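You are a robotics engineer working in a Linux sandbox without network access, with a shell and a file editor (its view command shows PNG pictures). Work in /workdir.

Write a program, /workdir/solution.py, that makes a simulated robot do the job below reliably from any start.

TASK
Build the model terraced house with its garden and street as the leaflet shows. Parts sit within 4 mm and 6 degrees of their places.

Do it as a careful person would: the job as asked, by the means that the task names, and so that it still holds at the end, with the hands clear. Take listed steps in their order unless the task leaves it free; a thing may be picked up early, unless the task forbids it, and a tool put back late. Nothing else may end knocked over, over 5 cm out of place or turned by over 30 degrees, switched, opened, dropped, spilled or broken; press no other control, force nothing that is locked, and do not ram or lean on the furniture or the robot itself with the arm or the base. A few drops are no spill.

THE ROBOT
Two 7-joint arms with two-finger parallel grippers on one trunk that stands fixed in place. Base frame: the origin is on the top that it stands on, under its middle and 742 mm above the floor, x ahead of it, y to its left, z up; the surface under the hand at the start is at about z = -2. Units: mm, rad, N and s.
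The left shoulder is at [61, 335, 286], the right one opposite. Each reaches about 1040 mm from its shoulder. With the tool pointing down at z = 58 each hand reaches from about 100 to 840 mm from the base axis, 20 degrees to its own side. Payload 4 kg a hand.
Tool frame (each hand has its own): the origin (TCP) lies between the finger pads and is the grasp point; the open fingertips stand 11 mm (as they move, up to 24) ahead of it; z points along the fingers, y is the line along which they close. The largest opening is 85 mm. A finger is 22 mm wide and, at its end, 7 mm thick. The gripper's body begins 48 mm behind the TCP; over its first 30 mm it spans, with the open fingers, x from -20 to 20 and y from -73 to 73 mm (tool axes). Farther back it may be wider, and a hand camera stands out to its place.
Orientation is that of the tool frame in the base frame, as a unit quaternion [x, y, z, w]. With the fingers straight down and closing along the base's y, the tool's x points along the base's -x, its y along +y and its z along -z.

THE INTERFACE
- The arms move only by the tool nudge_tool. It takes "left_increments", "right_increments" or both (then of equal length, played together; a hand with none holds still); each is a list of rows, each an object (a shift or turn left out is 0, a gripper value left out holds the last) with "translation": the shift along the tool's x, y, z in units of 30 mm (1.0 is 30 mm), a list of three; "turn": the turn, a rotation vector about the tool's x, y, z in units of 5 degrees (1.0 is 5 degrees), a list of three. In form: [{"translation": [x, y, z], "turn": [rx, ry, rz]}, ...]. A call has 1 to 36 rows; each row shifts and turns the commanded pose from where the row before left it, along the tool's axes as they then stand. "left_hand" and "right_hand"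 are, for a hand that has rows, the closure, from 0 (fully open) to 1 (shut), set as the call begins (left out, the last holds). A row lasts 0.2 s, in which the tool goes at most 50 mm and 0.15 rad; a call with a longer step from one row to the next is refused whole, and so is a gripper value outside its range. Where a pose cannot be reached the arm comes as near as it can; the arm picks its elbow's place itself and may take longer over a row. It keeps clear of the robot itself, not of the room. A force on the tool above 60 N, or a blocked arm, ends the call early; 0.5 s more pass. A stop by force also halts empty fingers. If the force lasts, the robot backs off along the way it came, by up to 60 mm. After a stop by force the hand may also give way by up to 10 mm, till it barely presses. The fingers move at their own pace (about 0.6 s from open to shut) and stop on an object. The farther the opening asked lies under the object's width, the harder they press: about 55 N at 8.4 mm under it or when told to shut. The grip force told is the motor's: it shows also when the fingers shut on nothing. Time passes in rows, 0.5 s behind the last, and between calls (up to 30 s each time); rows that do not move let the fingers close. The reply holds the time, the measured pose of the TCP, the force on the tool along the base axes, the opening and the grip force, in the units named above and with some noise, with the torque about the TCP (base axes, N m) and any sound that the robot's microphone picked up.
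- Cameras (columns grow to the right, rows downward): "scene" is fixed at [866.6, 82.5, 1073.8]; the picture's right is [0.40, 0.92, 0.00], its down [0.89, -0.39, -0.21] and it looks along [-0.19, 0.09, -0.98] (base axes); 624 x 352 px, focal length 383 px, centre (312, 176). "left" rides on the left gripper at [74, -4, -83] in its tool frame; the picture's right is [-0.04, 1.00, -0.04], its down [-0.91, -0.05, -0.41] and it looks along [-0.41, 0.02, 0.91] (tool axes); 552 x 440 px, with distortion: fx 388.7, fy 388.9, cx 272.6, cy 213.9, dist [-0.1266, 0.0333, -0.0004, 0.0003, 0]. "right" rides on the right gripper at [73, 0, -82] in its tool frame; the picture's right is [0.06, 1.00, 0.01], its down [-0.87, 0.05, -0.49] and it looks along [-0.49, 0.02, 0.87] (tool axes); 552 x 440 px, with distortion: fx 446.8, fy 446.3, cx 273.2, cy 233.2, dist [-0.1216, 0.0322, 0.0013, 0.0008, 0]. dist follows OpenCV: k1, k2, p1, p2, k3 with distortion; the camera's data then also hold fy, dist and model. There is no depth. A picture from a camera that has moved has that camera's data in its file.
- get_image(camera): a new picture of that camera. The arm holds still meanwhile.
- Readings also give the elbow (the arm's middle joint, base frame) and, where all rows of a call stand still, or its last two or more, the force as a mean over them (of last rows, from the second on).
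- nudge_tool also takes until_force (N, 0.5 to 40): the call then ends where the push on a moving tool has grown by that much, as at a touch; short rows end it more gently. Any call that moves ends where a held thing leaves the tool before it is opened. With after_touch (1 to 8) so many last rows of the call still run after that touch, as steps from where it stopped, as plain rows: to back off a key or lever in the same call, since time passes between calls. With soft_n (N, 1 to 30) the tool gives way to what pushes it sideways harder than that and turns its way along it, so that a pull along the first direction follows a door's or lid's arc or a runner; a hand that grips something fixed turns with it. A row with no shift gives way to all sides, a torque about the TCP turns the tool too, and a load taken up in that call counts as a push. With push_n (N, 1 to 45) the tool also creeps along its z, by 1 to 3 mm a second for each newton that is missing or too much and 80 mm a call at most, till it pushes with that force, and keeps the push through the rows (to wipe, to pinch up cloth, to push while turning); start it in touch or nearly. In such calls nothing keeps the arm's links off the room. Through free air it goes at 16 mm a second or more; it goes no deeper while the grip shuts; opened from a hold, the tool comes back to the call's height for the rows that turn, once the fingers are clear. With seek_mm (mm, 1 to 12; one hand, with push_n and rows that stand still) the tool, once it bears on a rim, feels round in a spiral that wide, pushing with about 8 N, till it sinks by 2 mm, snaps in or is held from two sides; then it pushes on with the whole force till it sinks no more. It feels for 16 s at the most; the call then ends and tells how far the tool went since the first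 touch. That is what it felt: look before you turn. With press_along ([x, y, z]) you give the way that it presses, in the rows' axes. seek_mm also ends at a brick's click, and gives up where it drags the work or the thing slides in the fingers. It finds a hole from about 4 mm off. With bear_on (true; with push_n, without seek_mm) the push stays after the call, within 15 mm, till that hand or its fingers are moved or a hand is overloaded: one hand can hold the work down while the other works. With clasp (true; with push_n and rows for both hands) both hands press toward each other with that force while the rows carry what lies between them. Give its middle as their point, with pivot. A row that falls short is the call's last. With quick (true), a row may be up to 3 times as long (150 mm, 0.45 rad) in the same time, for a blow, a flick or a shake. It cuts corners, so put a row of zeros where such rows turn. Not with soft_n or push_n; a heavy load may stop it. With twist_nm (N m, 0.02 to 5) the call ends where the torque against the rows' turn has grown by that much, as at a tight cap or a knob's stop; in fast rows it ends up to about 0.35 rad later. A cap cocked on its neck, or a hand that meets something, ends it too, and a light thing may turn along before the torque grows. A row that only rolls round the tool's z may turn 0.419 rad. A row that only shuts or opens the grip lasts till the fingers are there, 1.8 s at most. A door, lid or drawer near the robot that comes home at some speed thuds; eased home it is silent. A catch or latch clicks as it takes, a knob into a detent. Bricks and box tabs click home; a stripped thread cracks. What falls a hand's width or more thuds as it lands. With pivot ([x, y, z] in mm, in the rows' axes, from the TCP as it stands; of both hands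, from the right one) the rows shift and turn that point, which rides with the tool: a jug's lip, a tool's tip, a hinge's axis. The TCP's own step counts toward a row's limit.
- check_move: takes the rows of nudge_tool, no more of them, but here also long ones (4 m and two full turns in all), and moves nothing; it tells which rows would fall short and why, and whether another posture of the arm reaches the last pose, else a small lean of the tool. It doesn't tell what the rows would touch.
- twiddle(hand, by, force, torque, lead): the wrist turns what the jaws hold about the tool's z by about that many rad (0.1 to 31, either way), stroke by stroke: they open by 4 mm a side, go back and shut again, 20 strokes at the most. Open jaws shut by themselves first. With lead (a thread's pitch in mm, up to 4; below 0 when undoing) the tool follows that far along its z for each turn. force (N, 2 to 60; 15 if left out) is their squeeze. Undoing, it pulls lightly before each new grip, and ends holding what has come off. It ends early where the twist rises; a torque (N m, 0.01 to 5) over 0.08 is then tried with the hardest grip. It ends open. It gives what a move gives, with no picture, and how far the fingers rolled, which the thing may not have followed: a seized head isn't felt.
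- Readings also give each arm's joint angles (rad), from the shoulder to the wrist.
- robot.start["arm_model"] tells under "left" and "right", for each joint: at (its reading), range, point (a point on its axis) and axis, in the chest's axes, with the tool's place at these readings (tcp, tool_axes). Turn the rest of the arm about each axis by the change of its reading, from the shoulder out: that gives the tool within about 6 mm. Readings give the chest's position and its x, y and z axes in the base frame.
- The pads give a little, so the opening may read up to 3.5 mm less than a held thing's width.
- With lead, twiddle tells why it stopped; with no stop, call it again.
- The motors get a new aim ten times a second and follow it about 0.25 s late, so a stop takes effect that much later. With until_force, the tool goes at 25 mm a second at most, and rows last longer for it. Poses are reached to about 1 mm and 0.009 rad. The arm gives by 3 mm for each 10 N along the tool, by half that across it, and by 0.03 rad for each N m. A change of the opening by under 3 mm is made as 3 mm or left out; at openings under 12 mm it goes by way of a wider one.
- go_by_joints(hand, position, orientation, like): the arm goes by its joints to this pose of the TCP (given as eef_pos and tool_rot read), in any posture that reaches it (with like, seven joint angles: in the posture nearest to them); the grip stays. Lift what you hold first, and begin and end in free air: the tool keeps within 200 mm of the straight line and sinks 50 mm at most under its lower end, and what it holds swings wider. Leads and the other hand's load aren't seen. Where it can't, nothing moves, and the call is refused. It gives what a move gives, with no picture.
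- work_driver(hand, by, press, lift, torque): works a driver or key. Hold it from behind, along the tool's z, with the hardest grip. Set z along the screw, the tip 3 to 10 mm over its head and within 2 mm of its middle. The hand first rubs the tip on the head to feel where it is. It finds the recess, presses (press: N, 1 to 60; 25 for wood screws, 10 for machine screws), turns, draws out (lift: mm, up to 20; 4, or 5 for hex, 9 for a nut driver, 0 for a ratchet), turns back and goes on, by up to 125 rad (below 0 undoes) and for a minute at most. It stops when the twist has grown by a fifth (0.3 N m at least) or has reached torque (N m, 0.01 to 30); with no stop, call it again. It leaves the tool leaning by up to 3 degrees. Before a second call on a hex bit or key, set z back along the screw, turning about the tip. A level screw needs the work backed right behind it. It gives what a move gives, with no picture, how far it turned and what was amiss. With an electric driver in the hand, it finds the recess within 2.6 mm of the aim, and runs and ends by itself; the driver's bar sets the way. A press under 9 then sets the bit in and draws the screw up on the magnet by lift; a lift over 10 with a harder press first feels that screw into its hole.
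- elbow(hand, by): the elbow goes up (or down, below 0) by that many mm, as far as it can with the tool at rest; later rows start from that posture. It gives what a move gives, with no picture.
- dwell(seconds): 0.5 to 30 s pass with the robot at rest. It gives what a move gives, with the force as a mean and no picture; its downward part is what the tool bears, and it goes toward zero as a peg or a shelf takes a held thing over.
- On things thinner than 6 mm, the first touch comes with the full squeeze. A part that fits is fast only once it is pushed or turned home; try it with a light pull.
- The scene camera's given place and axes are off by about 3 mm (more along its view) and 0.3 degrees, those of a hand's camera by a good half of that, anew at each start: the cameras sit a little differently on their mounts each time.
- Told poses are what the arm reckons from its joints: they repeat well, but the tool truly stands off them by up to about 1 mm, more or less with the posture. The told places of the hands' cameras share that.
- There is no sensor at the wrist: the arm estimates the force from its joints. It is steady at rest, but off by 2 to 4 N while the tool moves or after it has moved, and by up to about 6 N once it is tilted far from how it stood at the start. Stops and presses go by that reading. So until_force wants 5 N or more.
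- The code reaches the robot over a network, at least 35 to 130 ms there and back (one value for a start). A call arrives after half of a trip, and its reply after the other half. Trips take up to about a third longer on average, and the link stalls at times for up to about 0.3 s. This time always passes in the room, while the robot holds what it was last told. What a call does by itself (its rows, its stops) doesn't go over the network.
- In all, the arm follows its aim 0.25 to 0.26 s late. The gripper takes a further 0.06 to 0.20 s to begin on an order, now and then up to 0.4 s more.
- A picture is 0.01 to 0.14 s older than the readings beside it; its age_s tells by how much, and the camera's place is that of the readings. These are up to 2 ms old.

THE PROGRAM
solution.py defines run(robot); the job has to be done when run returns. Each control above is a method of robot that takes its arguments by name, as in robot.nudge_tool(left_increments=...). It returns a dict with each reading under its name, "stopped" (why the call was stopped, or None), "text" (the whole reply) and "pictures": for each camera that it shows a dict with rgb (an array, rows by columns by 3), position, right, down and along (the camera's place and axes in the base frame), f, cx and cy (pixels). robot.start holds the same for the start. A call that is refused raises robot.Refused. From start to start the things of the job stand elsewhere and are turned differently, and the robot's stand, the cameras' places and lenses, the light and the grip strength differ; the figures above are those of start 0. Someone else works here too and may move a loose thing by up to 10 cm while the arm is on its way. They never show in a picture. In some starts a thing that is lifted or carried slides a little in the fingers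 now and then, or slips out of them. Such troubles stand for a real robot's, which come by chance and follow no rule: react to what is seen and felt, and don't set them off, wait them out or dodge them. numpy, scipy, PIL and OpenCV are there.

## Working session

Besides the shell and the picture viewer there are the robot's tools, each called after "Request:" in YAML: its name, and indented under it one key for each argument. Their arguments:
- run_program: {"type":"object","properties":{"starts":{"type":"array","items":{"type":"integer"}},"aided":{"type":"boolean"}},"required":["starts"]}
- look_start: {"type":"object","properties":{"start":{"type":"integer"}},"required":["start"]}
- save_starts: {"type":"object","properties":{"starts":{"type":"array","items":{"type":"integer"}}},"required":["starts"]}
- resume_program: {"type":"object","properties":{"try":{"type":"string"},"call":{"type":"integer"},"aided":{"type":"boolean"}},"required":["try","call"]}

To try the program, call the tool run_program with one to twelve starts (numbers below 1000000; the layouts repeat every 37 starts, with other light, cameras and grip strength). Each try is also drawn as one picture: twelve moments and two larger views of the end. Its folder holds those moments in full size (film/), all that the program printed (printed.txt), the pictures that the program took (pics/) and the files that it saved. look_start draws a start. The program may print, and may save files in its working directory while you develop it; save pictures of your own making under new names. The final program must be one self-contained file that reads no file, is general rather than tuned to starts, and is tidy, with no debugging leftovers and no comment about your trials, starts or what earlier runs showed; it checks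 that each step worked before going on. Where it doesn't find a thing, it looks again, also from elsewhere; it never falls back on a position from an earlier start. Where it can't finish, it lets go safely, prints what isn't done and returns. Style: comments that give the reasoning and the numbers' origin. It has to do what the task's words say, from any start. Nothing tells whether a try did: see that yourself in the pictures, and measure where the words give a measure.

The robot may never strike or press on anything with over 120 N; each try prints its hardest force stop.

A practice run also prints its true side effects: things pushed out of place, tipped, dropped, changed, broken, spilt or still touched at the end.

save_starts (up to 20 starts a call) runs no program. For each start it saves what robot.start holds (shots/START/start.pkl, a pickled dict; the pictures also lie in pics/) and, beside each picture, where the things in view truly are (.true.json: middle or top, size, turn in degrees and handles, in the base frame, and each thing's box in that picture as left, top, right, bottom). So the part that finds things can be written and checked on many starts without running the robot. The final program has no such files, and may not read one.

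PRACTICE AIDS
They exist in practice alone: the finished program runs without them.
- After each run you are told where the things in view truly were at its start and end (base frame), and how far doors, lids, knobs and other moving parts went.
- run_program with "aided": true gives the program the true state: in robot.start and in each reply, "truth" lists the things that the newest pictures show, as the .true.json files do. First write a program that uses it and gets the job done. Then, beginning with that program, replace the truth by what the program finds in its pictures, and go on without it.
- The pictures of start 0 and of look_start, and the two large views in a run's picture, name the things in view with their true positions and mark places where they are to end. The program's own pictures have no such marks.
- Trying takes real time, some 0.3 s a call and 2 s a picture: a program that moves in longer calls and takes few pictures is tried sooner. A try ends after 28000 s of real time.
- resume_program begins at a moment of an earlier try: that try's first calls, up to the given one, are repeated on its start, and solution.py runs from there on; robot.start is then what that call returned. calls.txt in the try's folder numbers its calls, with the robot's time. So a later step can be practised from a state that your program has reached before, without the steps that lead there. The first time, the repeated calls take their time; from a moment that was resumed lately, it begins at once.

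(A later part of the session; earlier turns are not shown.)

Request:
run_program:
  starts: [34,35,36]

```text
start 34: the program ran to its end; ended at 1494 s after 869 calls; force stops 0; side effects: none; picture: runs/033_start34/film.png
truly, at the start (base frame, mm): model house plot middle [511.0, 32.0, 74.0], turned 88.0 degrees; yard wall middle [466.0, -168.0, 36.0], turned 88.0 degrees; front door wall middle [406.0, -170.0, 36.0], turned 81.0 degrees; two window wall middle [620.0, -198.0, 36.0], turned 93.0 degrees; two window wall middle [563.0, -172.0, 36.0], turned 87.0 degrees; plain brick wall middle [569.0, -321.0, 36.0], turned -92.0 degrees; plain brick wall middle [610.0, -341.0, 36.0], turned -91.0 degrees; plain brick wall middle [399.0, -309.0, 36.0], turned -87.0 degrees; plain brick wall middle [469.0, -320.0, 36.0], turned -83.0 degrees; bay window middle [601.0, 245.0, 26.0], turned -103.0 degrees; bay roof middle [702.0, 264.0, 9.0], turned -135.0 degrees; slate roof middle [477.0, 287.0, 46.0], turned -173.0 degrees; chimney stack middle [404.0, 405.0, 13.0], turned 141.0 degrees; chimney pot middle [586.0, -208.0, 13.0], turned -8.0 degrees; chimney pot middle [618.0, 301.0, 13.0], turned 167.0 degrees; tiled path middle [584.0, 543.0, 0.0], turned -158.0 degrees
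truly, at the end (base frame, mm): model house plot middle [511.0, 32.0, 74.0], turned 89.0 degrees; front door wall middle [521.0, 31.0, 47.0], turned 89.0 degrees; two window wall middle [521.0, 32.0, 112.0], turned 89.0 degrees; bay window middle [538.0, 59.0, 38.0], turned 89.0 degrees; bay roof middle [539.0, 59.0, 66.0], turned 89.0 degrees; slate roof middle [473.0, 32.0, 181.0], turned 89.0 degrees; chimney stack middle [471.0, -35.0, 203.0], turned -91.0 degrees; chimney pot middle [461.0, -34.0, 224.0], turned -171.0 degrees; chimney pot middle [482.0, -35.0, 224.0], turned -46.0 degrees; tiled path middle [546.0, -3.0, 20.0], turned -91.0 degrees; garden railing middle [575.0, 50.0, 31.0], turned 89.0 degrees; garden railing middle [573.0, -53.0, 31.0], turned -91.0 degrees; street lamp middle [606.0, 90.0, 55.0], turned 149.0 degrees; pillar box middle [604.0, -54.0, 34.0], turned 121.0 degrees; garden tree middle [559.0, 131.0, 50.0], turned -57.0 degrees; small blue t-shirt middle [196.0, 515.0, 27.0], its own corners (two of the hem, then the upper outer ends) [[195.0, 594.0, -3.0], [200.0, 522.0, -3.0], [95.0, 471.0, -4.0], [275.0, 566.0, -4.0]], the middle of its top edge [169.0, 433.0, 0.0], 21% lying open
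The house is built.

start 35: the program ran to its end; ended at 1474 s after 934 calls; force stops 0; side effects: none; picture: runs/033_start35/film.png
truly, at the start (base frame, mm): model house plot middle [550.0, 78.0, 69.0], turned 101.0 degrees; yard wall middle [454.0, -137.0, 31.0], turned 96.0 degrees; front door wall middle [666.0, -114.0, 31.0], turned -84.0 degrees; two window wall middle [596.0, -122.0, 31.0], turned 96.0 degrees; two window wall middle [525.0, -129.0, 31.0], turned -84.0 degrees; plain brick wall middle [593.0, -253.0, 31.0], turned 82.0 degrees; plain brick wall middle [682.0, -260.0, 31.0], turned -84.0 degrees; plain brick wall middle [443.0, -277.0, 31.0], turned -97.0 degrees; plain brick wall middle [522.0, -252.0, 31.0], turned -81.0 degrees; bay window middle [519.0, 263.0, 21.0], turned -156.0 degrees; bay roof middle [627.0, 269.0, 4.0], turned -119.0 degrees; slate roof middle [358.0, 340.0, 41.0], turned 156.0 degrees; chimney stack middle [518.0, 355.0, 10.0], turned 15.0 degrees; chimney pot middle [563.0, -140.0, 8.0], turned -121.0 degrees; chimney pot middle [710.0, 73.0, 8.0], turned -130.0 degrees; tiled path middle [466.0, 508.0, 3.0], turned 175.0 degrees
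truly, at the end (base frame, mm): model house plot middle [549.0, 78.0, 69.0], turned 101.0 degrees; front door wall middle [559.0, 80.0, 42.0], turned 101.0 degrees; two window wall middle [560.0, 80.0, 107.0], turned 101.0 degrees; bay window middle [569.0, 109.0, 33.0], turned 102.0 degrees; bay roof middle [570.0, 109.0, 61.0], turned 102.0 degrees; slate roof middle [511.0, 69.0, 176.0], turned 101.0 degrees; chimney stack middle [523.0, 4.0, 197.0], turned -79.0 degrees; chimney pot middle [535.0, 7.0, 219.0], turned 48.0 degrees; chimney pot middle [513.0, 2.0, 219.0], turned -134.0 degrees; tiled path middle [591.0, 52.0, 15.0], turned 101.0 degrees; garden railing middle [628.0, 9.0, 26.0], turned -79.0 degrees; garden railing middle [607.0, 110.0, 26.0], turned 101.0 degrees; street lamp middle [628.0, 156.0, 50.0], turned -7.0 degrees; pillar box middle [658.0, 14.0, 29.0], turned 131.0 degrees; garden tree middle [573.0, 186.0, 45.0], turned -88.0 degrees
The house is built.

start 36: the program ran to its end; ended at 1618 s after 934 calls; force stops 0; side effects: none; picture: runs/033_start36/film.png
truly, at the start (base frame, mm): model house plot middle [488.0, 42.0, 72.0], turned 85.0 degrees; yard wall middle [536.0, -160.0, 33.0], turned 91.0 degrees; front door wall middle [465.0, -162.0, 33.0], turned 91.0 degrees; two window wall middle [394.0, -163.0, 33.0], turned 91.0 degrees; two window wall middle [608.0, -159.0, 33.0], turned 91.0 degrees; plain brick wall middle [540.0, -307.0, 33.0], turned -89.0 degrees; plain brick wall middle [597.0, -312.0, 33.0], turned -81.0 degrees; plain brick wall middle [397.0, -310.0, 33.0], turned -89.0 degrees; plain brick wall middle [451.0, -303.0, 33.0], turned -87.0 degrees; bay window middle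 [539.0, 209.0, 24.0], turned -39.0 degrees; bay roof middle [644.0, 265.0, 7.0], turned -136.0 degrees; slate roof middle [420.0, 261.0, 44.0], turned -177.0 degrees; chimney stack middle [551.0, 419.0, 13.0], turned 20.0 degrees; chimney pot middle [672.0, -250.0, 11.0], turned 41.0 degrees; chimney pot middle [668.0, 169.0, 11.0], turned -12.0 degrees; tiled path middle [645.0, 471.0, 6.0], turned -46.0 degrees
truly, at the end (base frame, mm): model house plot middle [488.0, 42.0, 72.0], turned 85.0 degrees; front door wall middle [498.0, 42.0, 45.0], turned 85.0 degrees; bay window middle [516.0, 67.0, 36.0], turned 85.0 degrees; bay roof middle [516.0, 66.0, 64.0], turned 85.0 degrees; slate roof middle [450.0, 44.0, 179.0], turned 85.0 degrees; chimney stack middle [444.0, -21.0, 200.0], turned 86.0 degrees; chimney pot middle [455.0, -23.0, 222.0], turned 4.0 degrees; chimney pot middle [433.0, -21.0, 222.0], turned -39.0 degrees; tiled path middle [520.0, 6.0, 18.0], turned 85.0 degrees; garden railing middle [544.0, -46.0, 28.0], turned -95.0 degrees; garden railing middle [553.0, 57.0, 28.0], turned -95.0 degrees; street lamp middle [586.0, 95.0, 53.0], turned -130.0 degrees; pillar box middle [575.0, -50.0, 32.0], turned -6.0 degrees; garden tree middle [540.0, 139.0, 48.0], turned 101.0 degrees
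The house is built.
```

View /workdir/runs/033_start34/film.png

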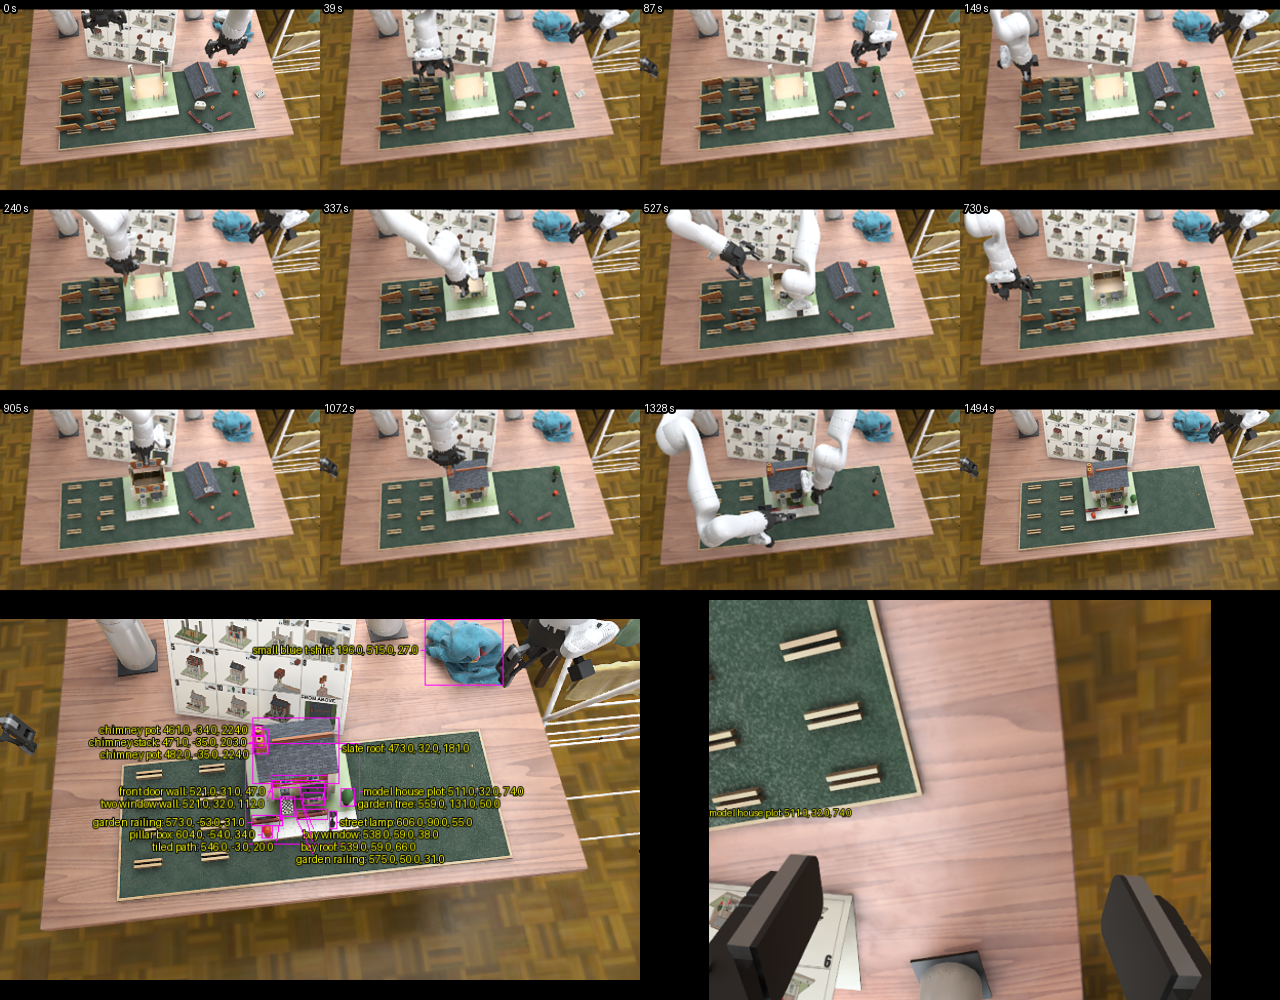

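View /workdir/runs/033_start35/film.png

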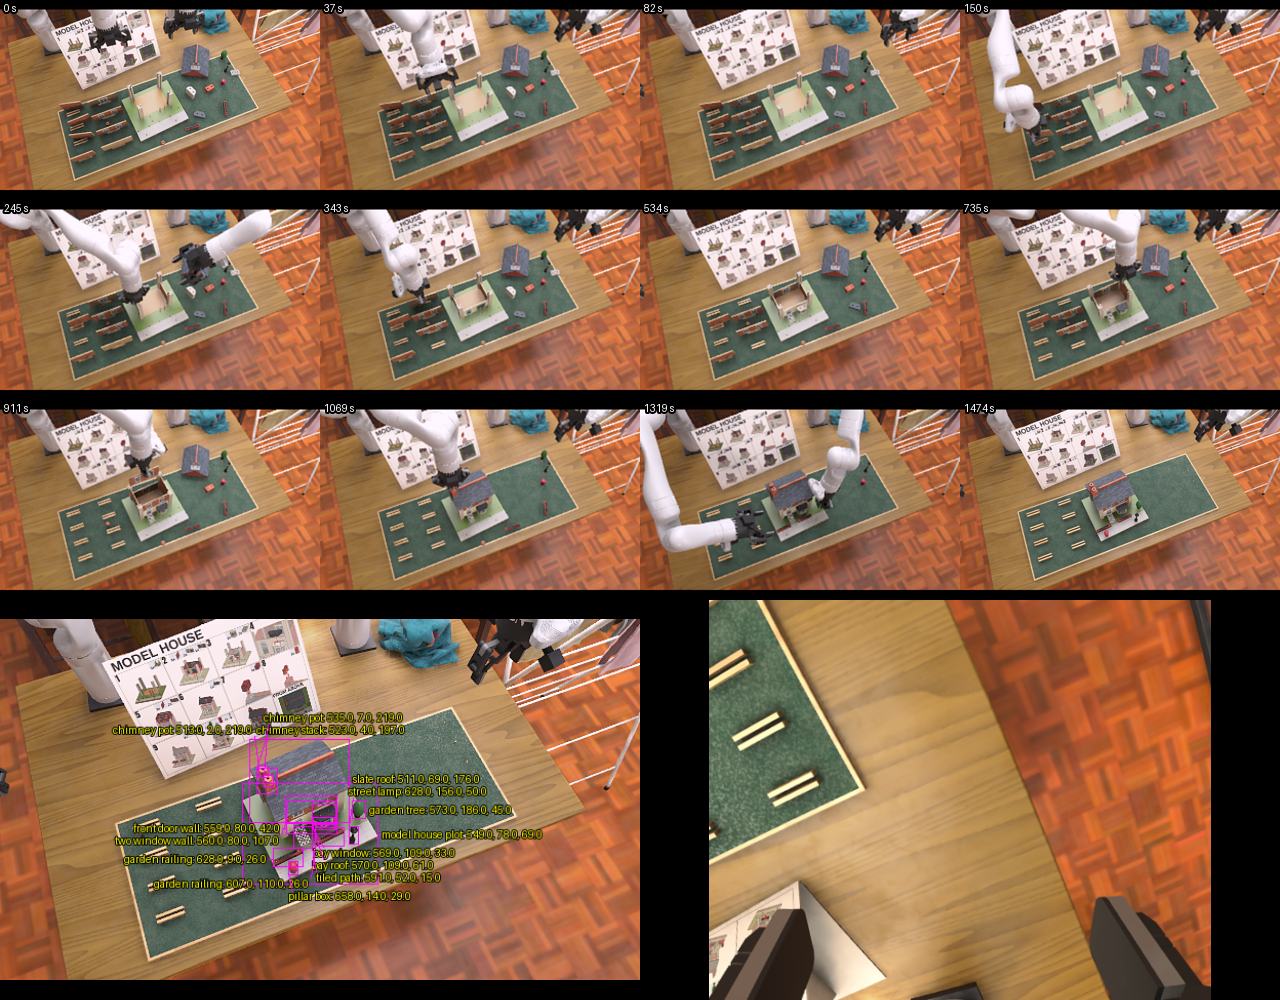

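View /workdir/runs/033_start36/film.png

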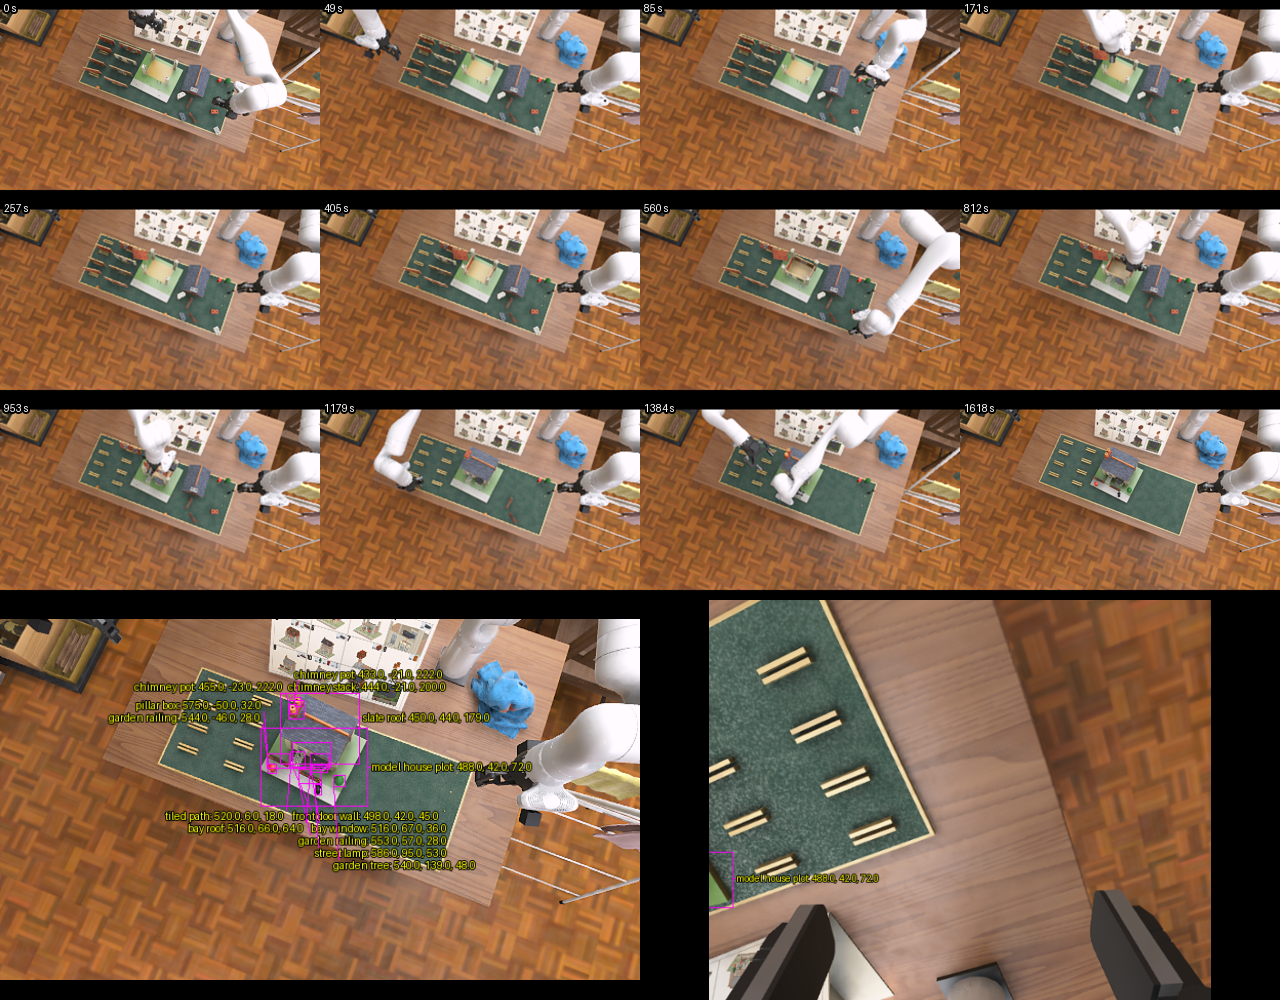

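```bash
cd /workdir; for d in runs/033_*; do echo "$d: $(ls $d | tr '\n' ' ') $(wc -l < $d/calls.txt) calls; slips: $(grep -c -i 'left the\|leaves the\|slip' $d/calls.txt)"; done; head -20 runs/033_start34/calls.txt; ls runs/033_start34/film; ls runs/033_start34/pics | wc -l; cut -d' ' -f1- runs/033_start35/calls.txt | sed 's/[0-9.]\+/N/g' | sort | uniq -c | sort -rn | head -20
```

```text
runs/033_start34: calls.txt film film.png pics printed.txt solution.py  869 calls; slips: 0
runs/033_start35: calls.txt film film.png pics printed.txt solution.py  934 calls; slips: 0
runs/033_start36: calls.txt film film.png pics printed.txt solution.py  934 calls; slips: 0
1 7.7 s go_by_joints
2 8.9 s nudge_tool
3 9.0 s get_image
4 10.4 s nudge_tool
5 18.6 s go_by_joints
6 19.8 s nudge_tool
7 19.9 s get_image
8 21.3 s nudge_tool
9 21.5 s get_image
10 23.7 s nudge_tool
11 25.6 s nudge_tool
12 26.4 s nudge_tool
13 26.5 s get_image
14 27.4 s nudge_tool
15 29.2 s nudge_tool
16 30.1 s nudge_tool
17 30.2 s get_image
18 31.1 s nudge_tool
19 33.3 s nudge_tool
20 34.1 s nudge_tool
00_0s.png
01_39s.png
02_87s.png
03_149s.png
04_240s.png
05_337s.png
06_527s.png
07_730s.png
08_905s.png
09_1072s.png
10_1328s.png
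11_1494s.png
390
    717 N N s nudge_tool
    211 N N s get_image
      6 N N s go_by_joints
```

```bash
cd /workdir && ls runs/033_start36/film && ls runs/033_start36/pics | head -80 | tr '\n' ' ' && python3 - <<'E'
from PIL import Image
import glob
fs=sorted(glob.glob('runs/033_start36/film/*.png'))
ims=[Image.open(f).convert('RGB') for f in fs]
print(ims[0].size)
W,H=ims[0].size
box=(int(W*.22),int(H*.05),int(W*.62),int(H*.55))
sel=[0,2,3,4,5,7,8,9,11]
w,h=(box[2]-box[0])*2,(box[3]-box[1])*2
M=Image.new('RGB',(w*3,h*3))
for k,i in enumerate(sel):
    M.paste(ims[i].crop(box).resize((w,h),Image.LANCZOS),((k%3)*w,(k//3)*h))
M.save('tmp/m36.png')
E
grep -n "^STEPS\|^PLACES\|^LEAFLET\|Step(" solution.py | head -40
```

```text
00_0s.png
01_49s.png
02_85s.png
03_171s.png
04_257s.png
05_405s.png
06_560s.png
07_812s.png
08_953s.png
09_1179s.png
10_1384s.png
11_1618s.png
000_left.json 000_left.png 000_right.json 000_right.png 000_scene.json 000_scene.png 004_right.json 004_right.png 009_left.json 009_left.png 011_scene.json 011_scene.png 015_right.json 015_right.png 020_right.json 020_right.png 025_right.json 025_right.png 029_right.json 029_right.png 034_right.json 034_right.png 039_right.json 039_right.png 043_right.json 043_right.png 048_right.json 048_right.png 053_right.json 053_right.png 062_left.json 062_left.png 067_left.json 067_left.png 071_left.json 071_left.png 076_left.json 076_left.png 081_left.json 081_left.png 086_left.json 086_left.png 090_left.json 090_left.png 095_left.json 095_left.png 100_left.json 100_left.png 109_right.json 109_right.png 115_right.json 115_right.png 131_left.json 131_left.png 135_left.json 135_left.png 139_left.json 139_left.png 144_left.json 144_left.png 148_left.json 148_left.png 155_right.json 155_right.png 159_right.json 159_right.png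 163_right.json 163_right.png 168_right.json 168_right.png 172_right.json 172_right.png 176_right.json 176_right.png 184_right.json 184_right.png 189_right.json 189_right.png 202_right.json 202_right.png (640, 400)
2036:LEAFLET = [
```

View /workdir/tmp/m36.png

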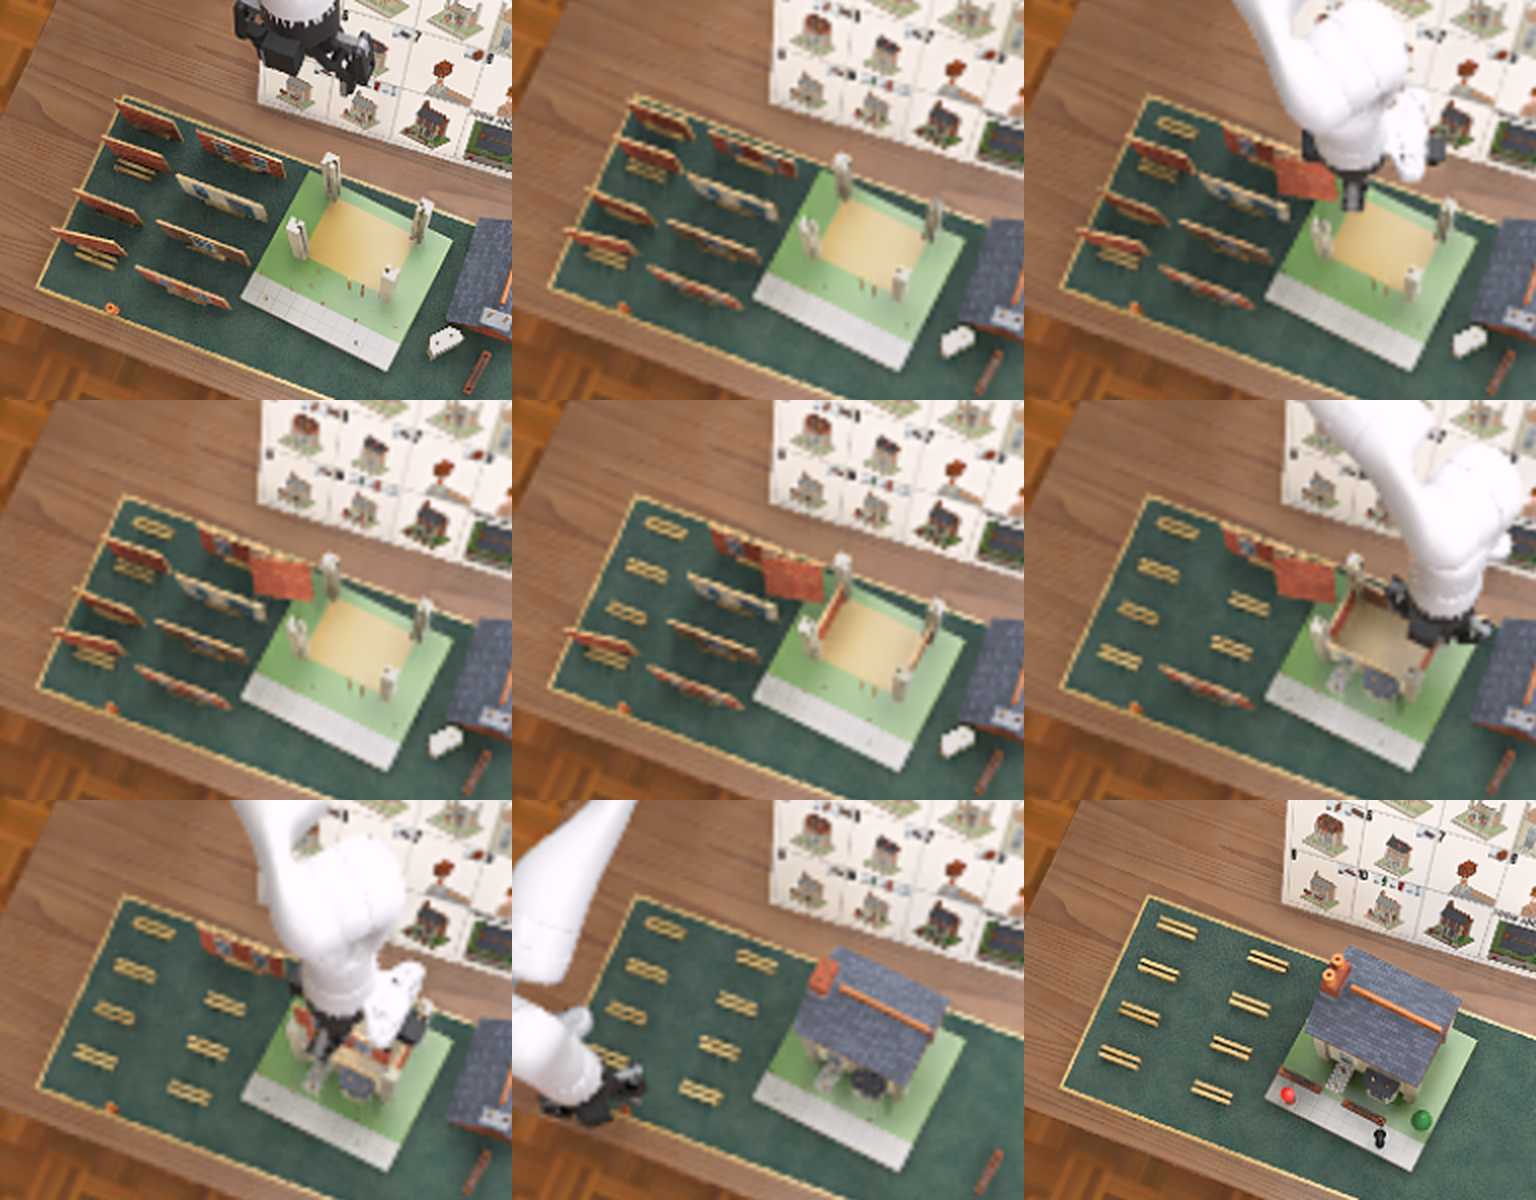

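```bash
cd /workdir && awk '$2>150 && $2<200' runs/033_start36/calls.txt | tr '\n' ';'; echo; ls runs/033_start36/pics | grep png | awk -F_ '$1>175 && $1<240' | tr '\n' ' '; sed -n 2020,2075p solution.py; cat runs/033_start36/pics/202_right.json
```

```text
93 150.2 s nudge_tool;94 153.4 s nudge_tool;95 154.3 s nudge_tool;96 154.4 s get_image;97 155.8 s nudge_tool;98 158.8 s nudge_tool;99 160.0 s nudge_tool;100 162.0 s nudge_tool;101 163.7 s nudge_tool;102 170.2 s nudge_tool;103 171.2 s nudge_tool;104 175.2 s nudge_tool;105 176.8 s nudge_tool;106 177.8 s nudge_tool;107 181.0 s nudge_tool;108 181.8 s nudge_tool;109 181.9 s get_image;110 182.8 s nudge_tool;111 184.5 s nudge_tool;112 185.3 s nudge_tool;113 185.4 s get_image;114 186.3 s nudge_tool;115 187.9 s nudge_tool;116 188.8 s nudge_tool;117 188.9 s get_image;118 189.8 s nudge_tool;119 191.6 s nudge_tool;120 192.4 s nudge_tool;121 192.5 s get_image;122 193.4 s nudge_tool;123 195.0 s nudge_tool;124 195.8 s nudge_tool;125 195.9 s get_image;126 196.8 s nudge_tool;
176_right.png 184_right.png 189_right.png 202_right.png 203_left.png 205_right.png 206_left.png 218_right.png 219_left.png 229_right.png 235_right.png     """Where a part goes on the plot or the roof, and the top of the grooves or pegs that take it."""
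    name: str
    position: tuple
    entry: float
    host: str = "plot"
    heading: float = 0.0


def storey(height, front, back):
    return [Place("plain wall", (HALF_FRONT, HOUSE_Y, height), POST_TOP, heading=np.pi / 2),
            Place("plain wall", (-HALF_FRONT, HOUSE_Y, height), POST_TOP, heading=np.pi / 2),
            Place(front, (0, HOUSE_Y - HALF_SIDE, height), POST_TOP),
            Place(back, (0, HOUSE_Y + HALF_SIDE, height), POST_TOP)]


# The leaflet's steps 2 to 10. Of step 3 the path comes first, while there is room beside it.
LEAFLET = [
    *storey(0, "door wall", "yard wall"),
    Place("path", (*PATH, 0), SHORT_PEG),
    Place("bay window", (*BAY, 0), LONG_PEG),
    Place("bay roof", (*BAY, 46), LONG_PEG),
    *storey(WALL_HEIGHT, "window wall", "window wall"),
    Place("roof", (0, HOUSE_Y, POST_TOP - PLUG), POST_TOP),
    Place("stack", (CHIMNEY_X, 0, CHIMNEY_Z), CHIMNEY_PEG, "roof"),
    *[Place("pot", (CHIMNEY_X, side, CHIMNEY_Z + 24), CHIMNEY_PEG, "roof") for side in (-11, 11)],
    *[Place("railing", (*where, 0), SHORT_PEG) for where in RAILINGS],
    Place("tree", (*TREE, 0), SHORT_PEG),
    Place("pillar box", (*PILLAR_BOX, 0), SHORT_PEG),
    Place("lamp", (*LAMP, 0), SHORT_PEG),
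]


class Builder(Handler):
    """Fetches the parts and puts them in their places."""

    HOVER, POISE = 18.0, 3.0                             # mm over the pegs or grooves for the first and last look
    IN_PLACE = 0.45                                      # of the usual match; the house's shade lowers it to 0.7
    # Offsets (mm) to try in turn, in rounds with a new side view each. Grooves and holes take a part that is
    # 0.8 mm off. The first figure is along the camera's line of sight, where a measure is least sure.
    NUDGES = ([(0, 0), (0, 0), (1.3, 0), (-1.3, 0)],
              [(0, 0), (0, 1.1), (0, -1.1), (2.6, 0), (-2.6, 0)],
              [(0, 0), (1.3, 1.2), (-1.3, -1.2), (1.3, -1.2), (-1.3, 1.2), (0, 2.2), (0, -2.2)])

    def __init__(self, robot):
        super().__init__(robot)
        self.tried_sights = []                           # in this step; a new attempt prefers others

    def host(self, place):
        return next(thing for thing in self.things if thing.name == place.host)

    def goal(self, place):
        return self.host(place).pose @ pose(np.array(place.position) * self.scale, place.heading * Z)

    def depth(self, place):
        """How far a part goes down its pegs or grooves."""
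        return (place.entry - place.position[2]) * self.scale
{"position": [385.2, 125.1, 309.8], "right": [0.1376, 0.9904, 0.014], "down": [0.9161, -0.1326, 0.3785], "along": [0.3767, -0.0392, -0.9255], "f": 392.5, "cx": 280.7, "cy": 220.6, "fy": 392.3, "dist": [-0.0786, 0.0214, 0.0001, 0.0023, 0], "model": "radial", "age_s": 0.043}
```

```bash
cd /workdir && sed -n 2075,2344p solution.py
```

```text
        return (place.entry - place.position[2]) * self.scale

    # --- Measuring a part against its place ---

    def watch(self, arm, tools, focus):
        """Brings the other hand's camera to where it sees the load and the focus points from the side, clear of
        this arm at all of these poses."""
        watcher, target, things = self.other(arm), focus.mean(0), self.obstacles()
        postures = arm.follow(arm.joints, tools) or [arm.joints] * len(tools)
        pieces = [piece for tool, joints in zip(tools, postures) for piece in arm.body(tool, joints)]
        part, own_sight, options = pieces[3], unit(target - (tools[0] @ arm.mount)[:3, 3]), []
        points, steps = apply(part.pose, part.shape.points[:120]), rotate(part.pose, part.shape.steps[:120])
        for bearing, rise in itertools.product(np.arange(0, 360, 15) * DEG, np.array([22, 32, 42, 55]) * DEG):
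            out = np.cos(rise) * np.array([np.cos(bearing), np.sin(bearing), np.tan(rise)])
            seen = [in_sight(target + 300 * out, some, part, things + pieces[:3]) for some in (focus, points)]
            # The hand's own camera cannot tell a shift along its line of sight: this one is to see edges that do.
            telling = seen[1] * (unit(np.cross(steps, out)) @ own_sight) ** 2
            poor = -1.5 * seen[0].mean() - 7 * np.sqrt(telling.mean())
            poor += sum(0.7 * (out @ sight > 0.95) for sight in self.tried_sights)
            for distance, roll in itertools.product((210, 260, 320, 390), (0, 1, -1)):
                # The camera hangs upside down, which keeps the wrist high.
                post = watcher.looking(target + distance * out, target, roll * np.cross(out, Z) - Z)
                if watcher.stretch(post) < -15:
                    low = max(self.CEILING - watcher.hand(post, WIDEST).corners[:, 2].min(), 0)
                    options.append((poor + distance / 250 + rise / 2 + 0.15 * abs(roll) + low / 80, out, post))
        for _, out, post in sorted(options, key=lambda option: option[0]):
            hand = watcher.hand(post)
            if (hand.gap(things, 30) >= 30 and hand.gap(pieces, 50) >= 50 and watcher.strain([post], things) < 0.5
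                    and all(piece.gap(pieces, 50) >= 50 for piece in watcher.body(post, watcher.postures([post])[0]))
                    and self.travel(watcher, post)):
                self.move(watcher, [watcher.pose])
                self.tried_sights.append(out)
                return
        raise Mishap(f"the other hand cannot get a view of the {part.name}")

    def carry_along(self, host, before):
        """Moves what is built on a host as the host has moved."""
        for part in [part for part, place in self.built.items() if place.host == host.name]:
            was, part.pose = part.pose, host.pose @ inv(before) @ part.pose
            self.carry_along(part, was)

    def align(self, view, host):
        """Shifts a view, by the few mm that the arms' reckonings differ, till it agrees on the host's pose."""
        seen, others = host.at(host.pose), [thing for thing in self.things if thing is not host]
        match = search(seen, [view], others, Play([], host.pose, 2.3, 0), CLOSING_IN, 100)
        view.pose = host.pose @ inv(seen.pose) @ view.pose
        view.hands[0].pose = view.pose @ inv(view.arm.mount)
        return match

    def both_views(self, arm, host):
        """Views from this hand and the other. The host is put where this hand sees it."""
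        own, side, before = self.picture(arm), self.picture(self.other(arm)), host.pose
        if host in self.built:       # the posts give the roof's height; left to the pictures, it would creep
            host.pose = raised(before, (self.goal(self.built[host]) - before)[2, 3])
        play = Play([], pose(arm.pose[:3, 3]), (1.8, 1.8, 0), (0, 0, 0.4))
        match = search(host, [own], self.things, play, CLOSING_IN, 80)
        self.carry_along(host, before)
        hidden = 0.6 * (self.part.name == "roof")        # it fills this hand's picture, and shades the plot
        if match + self.align(side, host) < BOARD_FOUND * (1 - hidden):
            raise Mishap(f"the {host.name} is not where it was")
        return own, side

    def look_at_house(self):
        """Returns views from all round above the plot, and finds the plot again if it has been moved."""
        plot, before = self.plot, self.plot.pose
        views = self.look_round(plot.middle, 200)
        match = search(plot, views, self.things, Play([], plot.pose, (2, 2, 0.4), (0, 0, 0.5)), CLOSING_IN)
        if match < BOARD_FOUND:
            moved = self.find_large("plot", views, before[:3, 3] + plot.shape.low * Z, (130, 130), 6)
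            moved.pose = raised(squared(moved.pose), before[2, 3] - moved.pose[2, 3])
            if search(moved, views, [], Play([], moved.pose, (2, 2, 0), (0, 0, 0.5)), CLOSING_IN) > match:
                plot.pose = moved.pose
        self.carry_along(plot, before)
        return views

    def measure(self, arm, host, focus):
        """Finds how the load sits in the fingers and where its place is. Both are taken from the same two
        views, which are returned, so that the cameras' and the arms' own errors cancel."""
        part, spot, pinch = arm.load, pose(focus.mean(0)), backed(arm.pose, 8 - fingertip(arm.width))
        part.pose, gripped = arm.pose @ arm.hold, arm.pose @ arm.grip
        views = own, side = self.both_views(arm, host)
        # Flat pads let a part slide and pivot between them; only a round one can also tilt toward either.
        wobble, guesses, before = 0.7 * (part.name in ROUND), [], host.pose
        # Mostly a part sits as it was gripped. It is taken to have slid, downward or outward, only where that
        # matches clearly better.
        slides = [(mm * way, 1.6, handicap) for mm, handicap in ((4.5, 0.88), (11, 0.8))
                  for way in (-Z, arm.pose[:3, 2])]
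        for slide, spread, handicap in [(0 * Z, 0.7, 1.0), *slides]:
            guess = part.at(pose(slide) @ gripped)
            play = Play([part], pinch, (spread, 0.25, spread), (wobble, spread, wobble))
            search(guess, views, self.obstacles(), play, CLOSING_IN, 100)
            guesses.append((handicap * sum(likelihood(guess, [view], self.obstacles()) for view in views), guess, play))
        _, guess, play = max(guesses, key=lambda guess: guess[0])
        part.pose = guess.pose
        # The models' sizes are good to a quarter of a millimetre, which is too coarse to tell distances by.
        fit([part, host], views, [play, Play([part], part.pose, 0, 0, 0.25 / part.shape.radius),
                                  Play([host], spot, (1.5, 1.5, 0.4), (0, 0, 0.5)),
                                  Play([own], pinch, 0.2, 0.03), Play([side], spot, 1.0, 0.1)],
            self.things, (3, 2, 2, 1.5, 1.5), focus)
        part.pose = squared(part.pose)
        arm.hold = inv(arm.pose) @ part.pose
        self.carry_along(host, before)
        return views

    def confirm(self, place, part, views, least=IN_PLACE):
        """Books a part as built if the views show it in its place, and says whether they do."""
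        trial = part.at(self.goal(place))
        search(trial, views, self.obstacles(part), Play([], pose(trial.middle), 0.8, 0.3), (SOFT, SOFT, SHARP), 60)
        self.built.pop(part, None)
        if self.judge(trial, views, part) > least:
            self.built[part], part.pose = place, self.goal(place)
        return part in self.built

    def confirm_fallen(self, place, part, views):
        """The same for a part that has slipped out over the plot. If it hangs askew on its pegs, it matches fairly
        well in its place, but clearly better as it hangs."""
        self.lost.append(part)
        self.things.remove(part)
        rival = self.find_part(kind(part.name), views, self.on_ground(self.goal(place)[:3, 3] + lattice(32, 32, 4)))
        self.things.append(part)
        self.confirm(place, part, views, np.clip(rival.merit - 0.15 if rival else 0, self.IN_PLACE, SURE))

    # --- One step of the leaflet ---

    def seat(self, arm, place, stance, nudges):
        """Carries the load to its place, lines it up, and lowers it; where it bears too early, it tries again
        with each of the nudges to the side. Says whether the part went home."""
        part, host, depth = arm.load, self.host(place), self.depth(place)
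        way_round = min(symmetries(part.name),
                        key=lambda way: length(turn_between(self.goal(place) @ way, stance.tool @ stance.hold)))

        def target(height=0.0):
            return raised(self.goal(place) @ way_round, height)

        def tool(height):
            return target(height) @ inv(arm.hold)

        foot = part.shape.corners[part.shape.corners[:, 2] < 0.1]
        focus = np.vstack([apply(target(depth + gap), foot[::1 + len(foot) // 8]) for gap in (0.5, 4)])
        self.go(arm, tool(depth + self.HOVER))
        self.watch(arm, [tool(depth + 4), tool(depth + self.HOVER), tool(0)], focus)
        if self.upside_down(part, self.measure(arm, host, focus)):
            arm.hold, arm.source = overturned(part, arm.hold), overturned(part, arm.source)
            raise Mishap(f"the {part.name} is upside down")
        # A part that has slid, or was gripped off its mark, brings the hand nearer to the house than planned.
        way_down = [arm.hand(tool(height)) for height in np.linspace(3, depth + self.POISE, 6)]
        if any(hand.gap(self.obstacles(), 0) < -0.5 for hand in way_down):
            raise Mishap(f"the {part.name} sits so in the fingers that the hand has no room")
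        ahead = unit((focus.mean(0) - apply(arm.pose, CAMERA)) * (1, 1, 0))
        for forward, aside in nudges:
            for _ in range(3):                           # till two measurings in a row agree
                poised = tool(depth + self.POISE)
                self.move(arm, line(arm.pose, poised, 5) + [poised], until_force=8)
                self.measure(arm, host, focus)
                if near(poised @ arm.hold, target(depth + self.POISE), 1.2, 1 + 40 / part.shape.radius):
                    break
            self.settle(arm, pose(forward * ahead + aside * np.cross(Z, ahead)) @ tool(depth + self.POISE))
            short, before = self.lower(arm, target()), depth - 2
            while 3 < short < before - 2:                # it has gone in, and merely rubs
                short, before = self.lower(arm, target()), short
            if 1.5 - self.OVERSHOOT < short < 3.3:
                return True
            self.move(arm, line(arm.pose, raised(arm.pose, depth + 8 - short), 5))
        return False

    def parts_for(self, place):
        """The parts to choose from. One that has fallen onto the plot is in the way and has to go first; of a
        heap, the top one should."""
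        if not any(part.name == place.name for part in self.loose()):
            self.find_again()
        parts = sorted((part for part in self.loose() if part.name == place.name),
                       key=lambda part: -part.corners[:, 2].max())
        if not parts:
            any(self.make_room(lost) for lost in self.lost if lost.name == place.name)    # it may lie under something
            raise Mishap(f"no {place.name} is to be found")
        return [part for part in parts if self.past_rim(part.middle, self.plot) < 0] or parts

    def fetch(self, place):
        """Picks up the handiest part for a place. Returns the arm and its stance at the place."""
        for _ in range(5):
            parts = self.parts_for(place)
            placing = self.access(parts[0], self.goal(place), self.depth(place) + self.HOVER)
            ideal = best_grip(self.arms, placing)
            if not ideal:
                self.make_room(placing.part)
                raise Mishap(f"no hand gets at the place of the {place.name}")
            plans = {part: best_grip(self.arms, placing, self.access(part, part.pose, self.LIFT),
                                     least=ideal.cost + 3.5) for part in parts}
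            self.part = part = min(parts, key=lambda part: plans[part].cost if plans[part] else np.inf)
            if not self.review(plans[part].arm if plans[part] else self.nearer_arm(part.middle), part):
                self.clear_away()
            elif plans[part]:
                _, arm, (down, up) = plans[part]
                self.take(arm, part, up)
                return arm, down
            else:
                passed = place.name.endswith("wall") and self.hand_over(part, placing)
                if passed:
                    return passed
                if not (self.restage(part, placing, ideal.cost + 3) or self.unblock(part)):
                    raise Mishap(f"no hand can bring the {place.name} to its place")
                self.clear_away()
        raise Mishap(f"the {place.name} does not stay put")

    def attempt(self, place):
        """Fetches a part, seats it, lets it go and makes sure that it stays."""
        arm, stance = self.fetch(place)
        if not any(self.seat(arm, place, stance, nudges) for nudges in self.NUDGES):
            raise Mishap(f"the {place.name} does not go in")
        self.let_go(arm, stance.opening)
        if not self.confirm(place, self.part, self.both_views(arm, self.host(place))):
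            raise Mishap(f"the {place.name} is not to be seen in its place")
        self.clear_away()

    def recover(self, place):
        """Takes stock after a mishap: finds again the plot, the part that it befell and whatever that has upset."""
        if self.part in self.loose():                    # it is not in mid-air, wherever it left the fingers
            self.part.pose = raised(self.part.pose, (self.on_ground(self.part.corners) - self.part.corners)[:, 2].max())
        self.clear_away()
        views = self.look_at_house()
        if (self.part in self.loose() and self.part.name == place.name
                and self.past_rim(self.part.middle, self.plot) < 0):
            self.confirm_fallen(place, self.part, views)
        self.empty_hands()
        if self.part in self.loose():
            self.review(self.nearer_arm(self.part.middle), self.part, lost=True)
            self.clear_away()

    def step(self, place, strayed=None):
        """Puts a part in its place, beginning afresh after each mishap. `strayed` is one that was there before."""
        self.part, self.failed_grips, self.tried_sights, self.closer, trouble = strayed, [], [], 0.0, None
        for _ in range(12):
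            self.last_grip = None
            try:
                if trouble or strayed:
                    self.recover(place)
                if self.part not in self.built:
                    self.attempt(place)
                return
            except (Mishap, self.robot.Refused) as mishap:
                trouble = mishap
                if self.last_grip is not None:
                    self.failed_grips.append(self.last_grip)
        raise Unfinished(trouble)

    def inspect(self):
        """Looks the house over, and puts back what has come off its pegs."""
        views = self.look_at_house()
        for part, place in list(self.built.items()):
            # Each part has been seen in its place from close by. Now it need only beat bare pegs, which match by 0.1.
            if max(self.share_shown(part, view) for view in views) > 0.6 and not self.confirm(place, part, views, 0.17):
                self.step(place, part)

    def build(self):
        try:
            self.survey()
            for place in LEAFLET:
                self.step(place)
            self.inspect()
        except (Unfinished, self.robot.Refused) as trouble:
            left = ", ".join(place.name for place in LEAFLET if place not in self.built.values())
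            print(f"Not finished: {trouble}. Not in place: {left}.")
            with contextlib.suppress(Mishap, self.robot.Refused):
                self.empty_hands()
        else:
            print("The house is built.")


def run(robot):
    Builder(robot).build()
```

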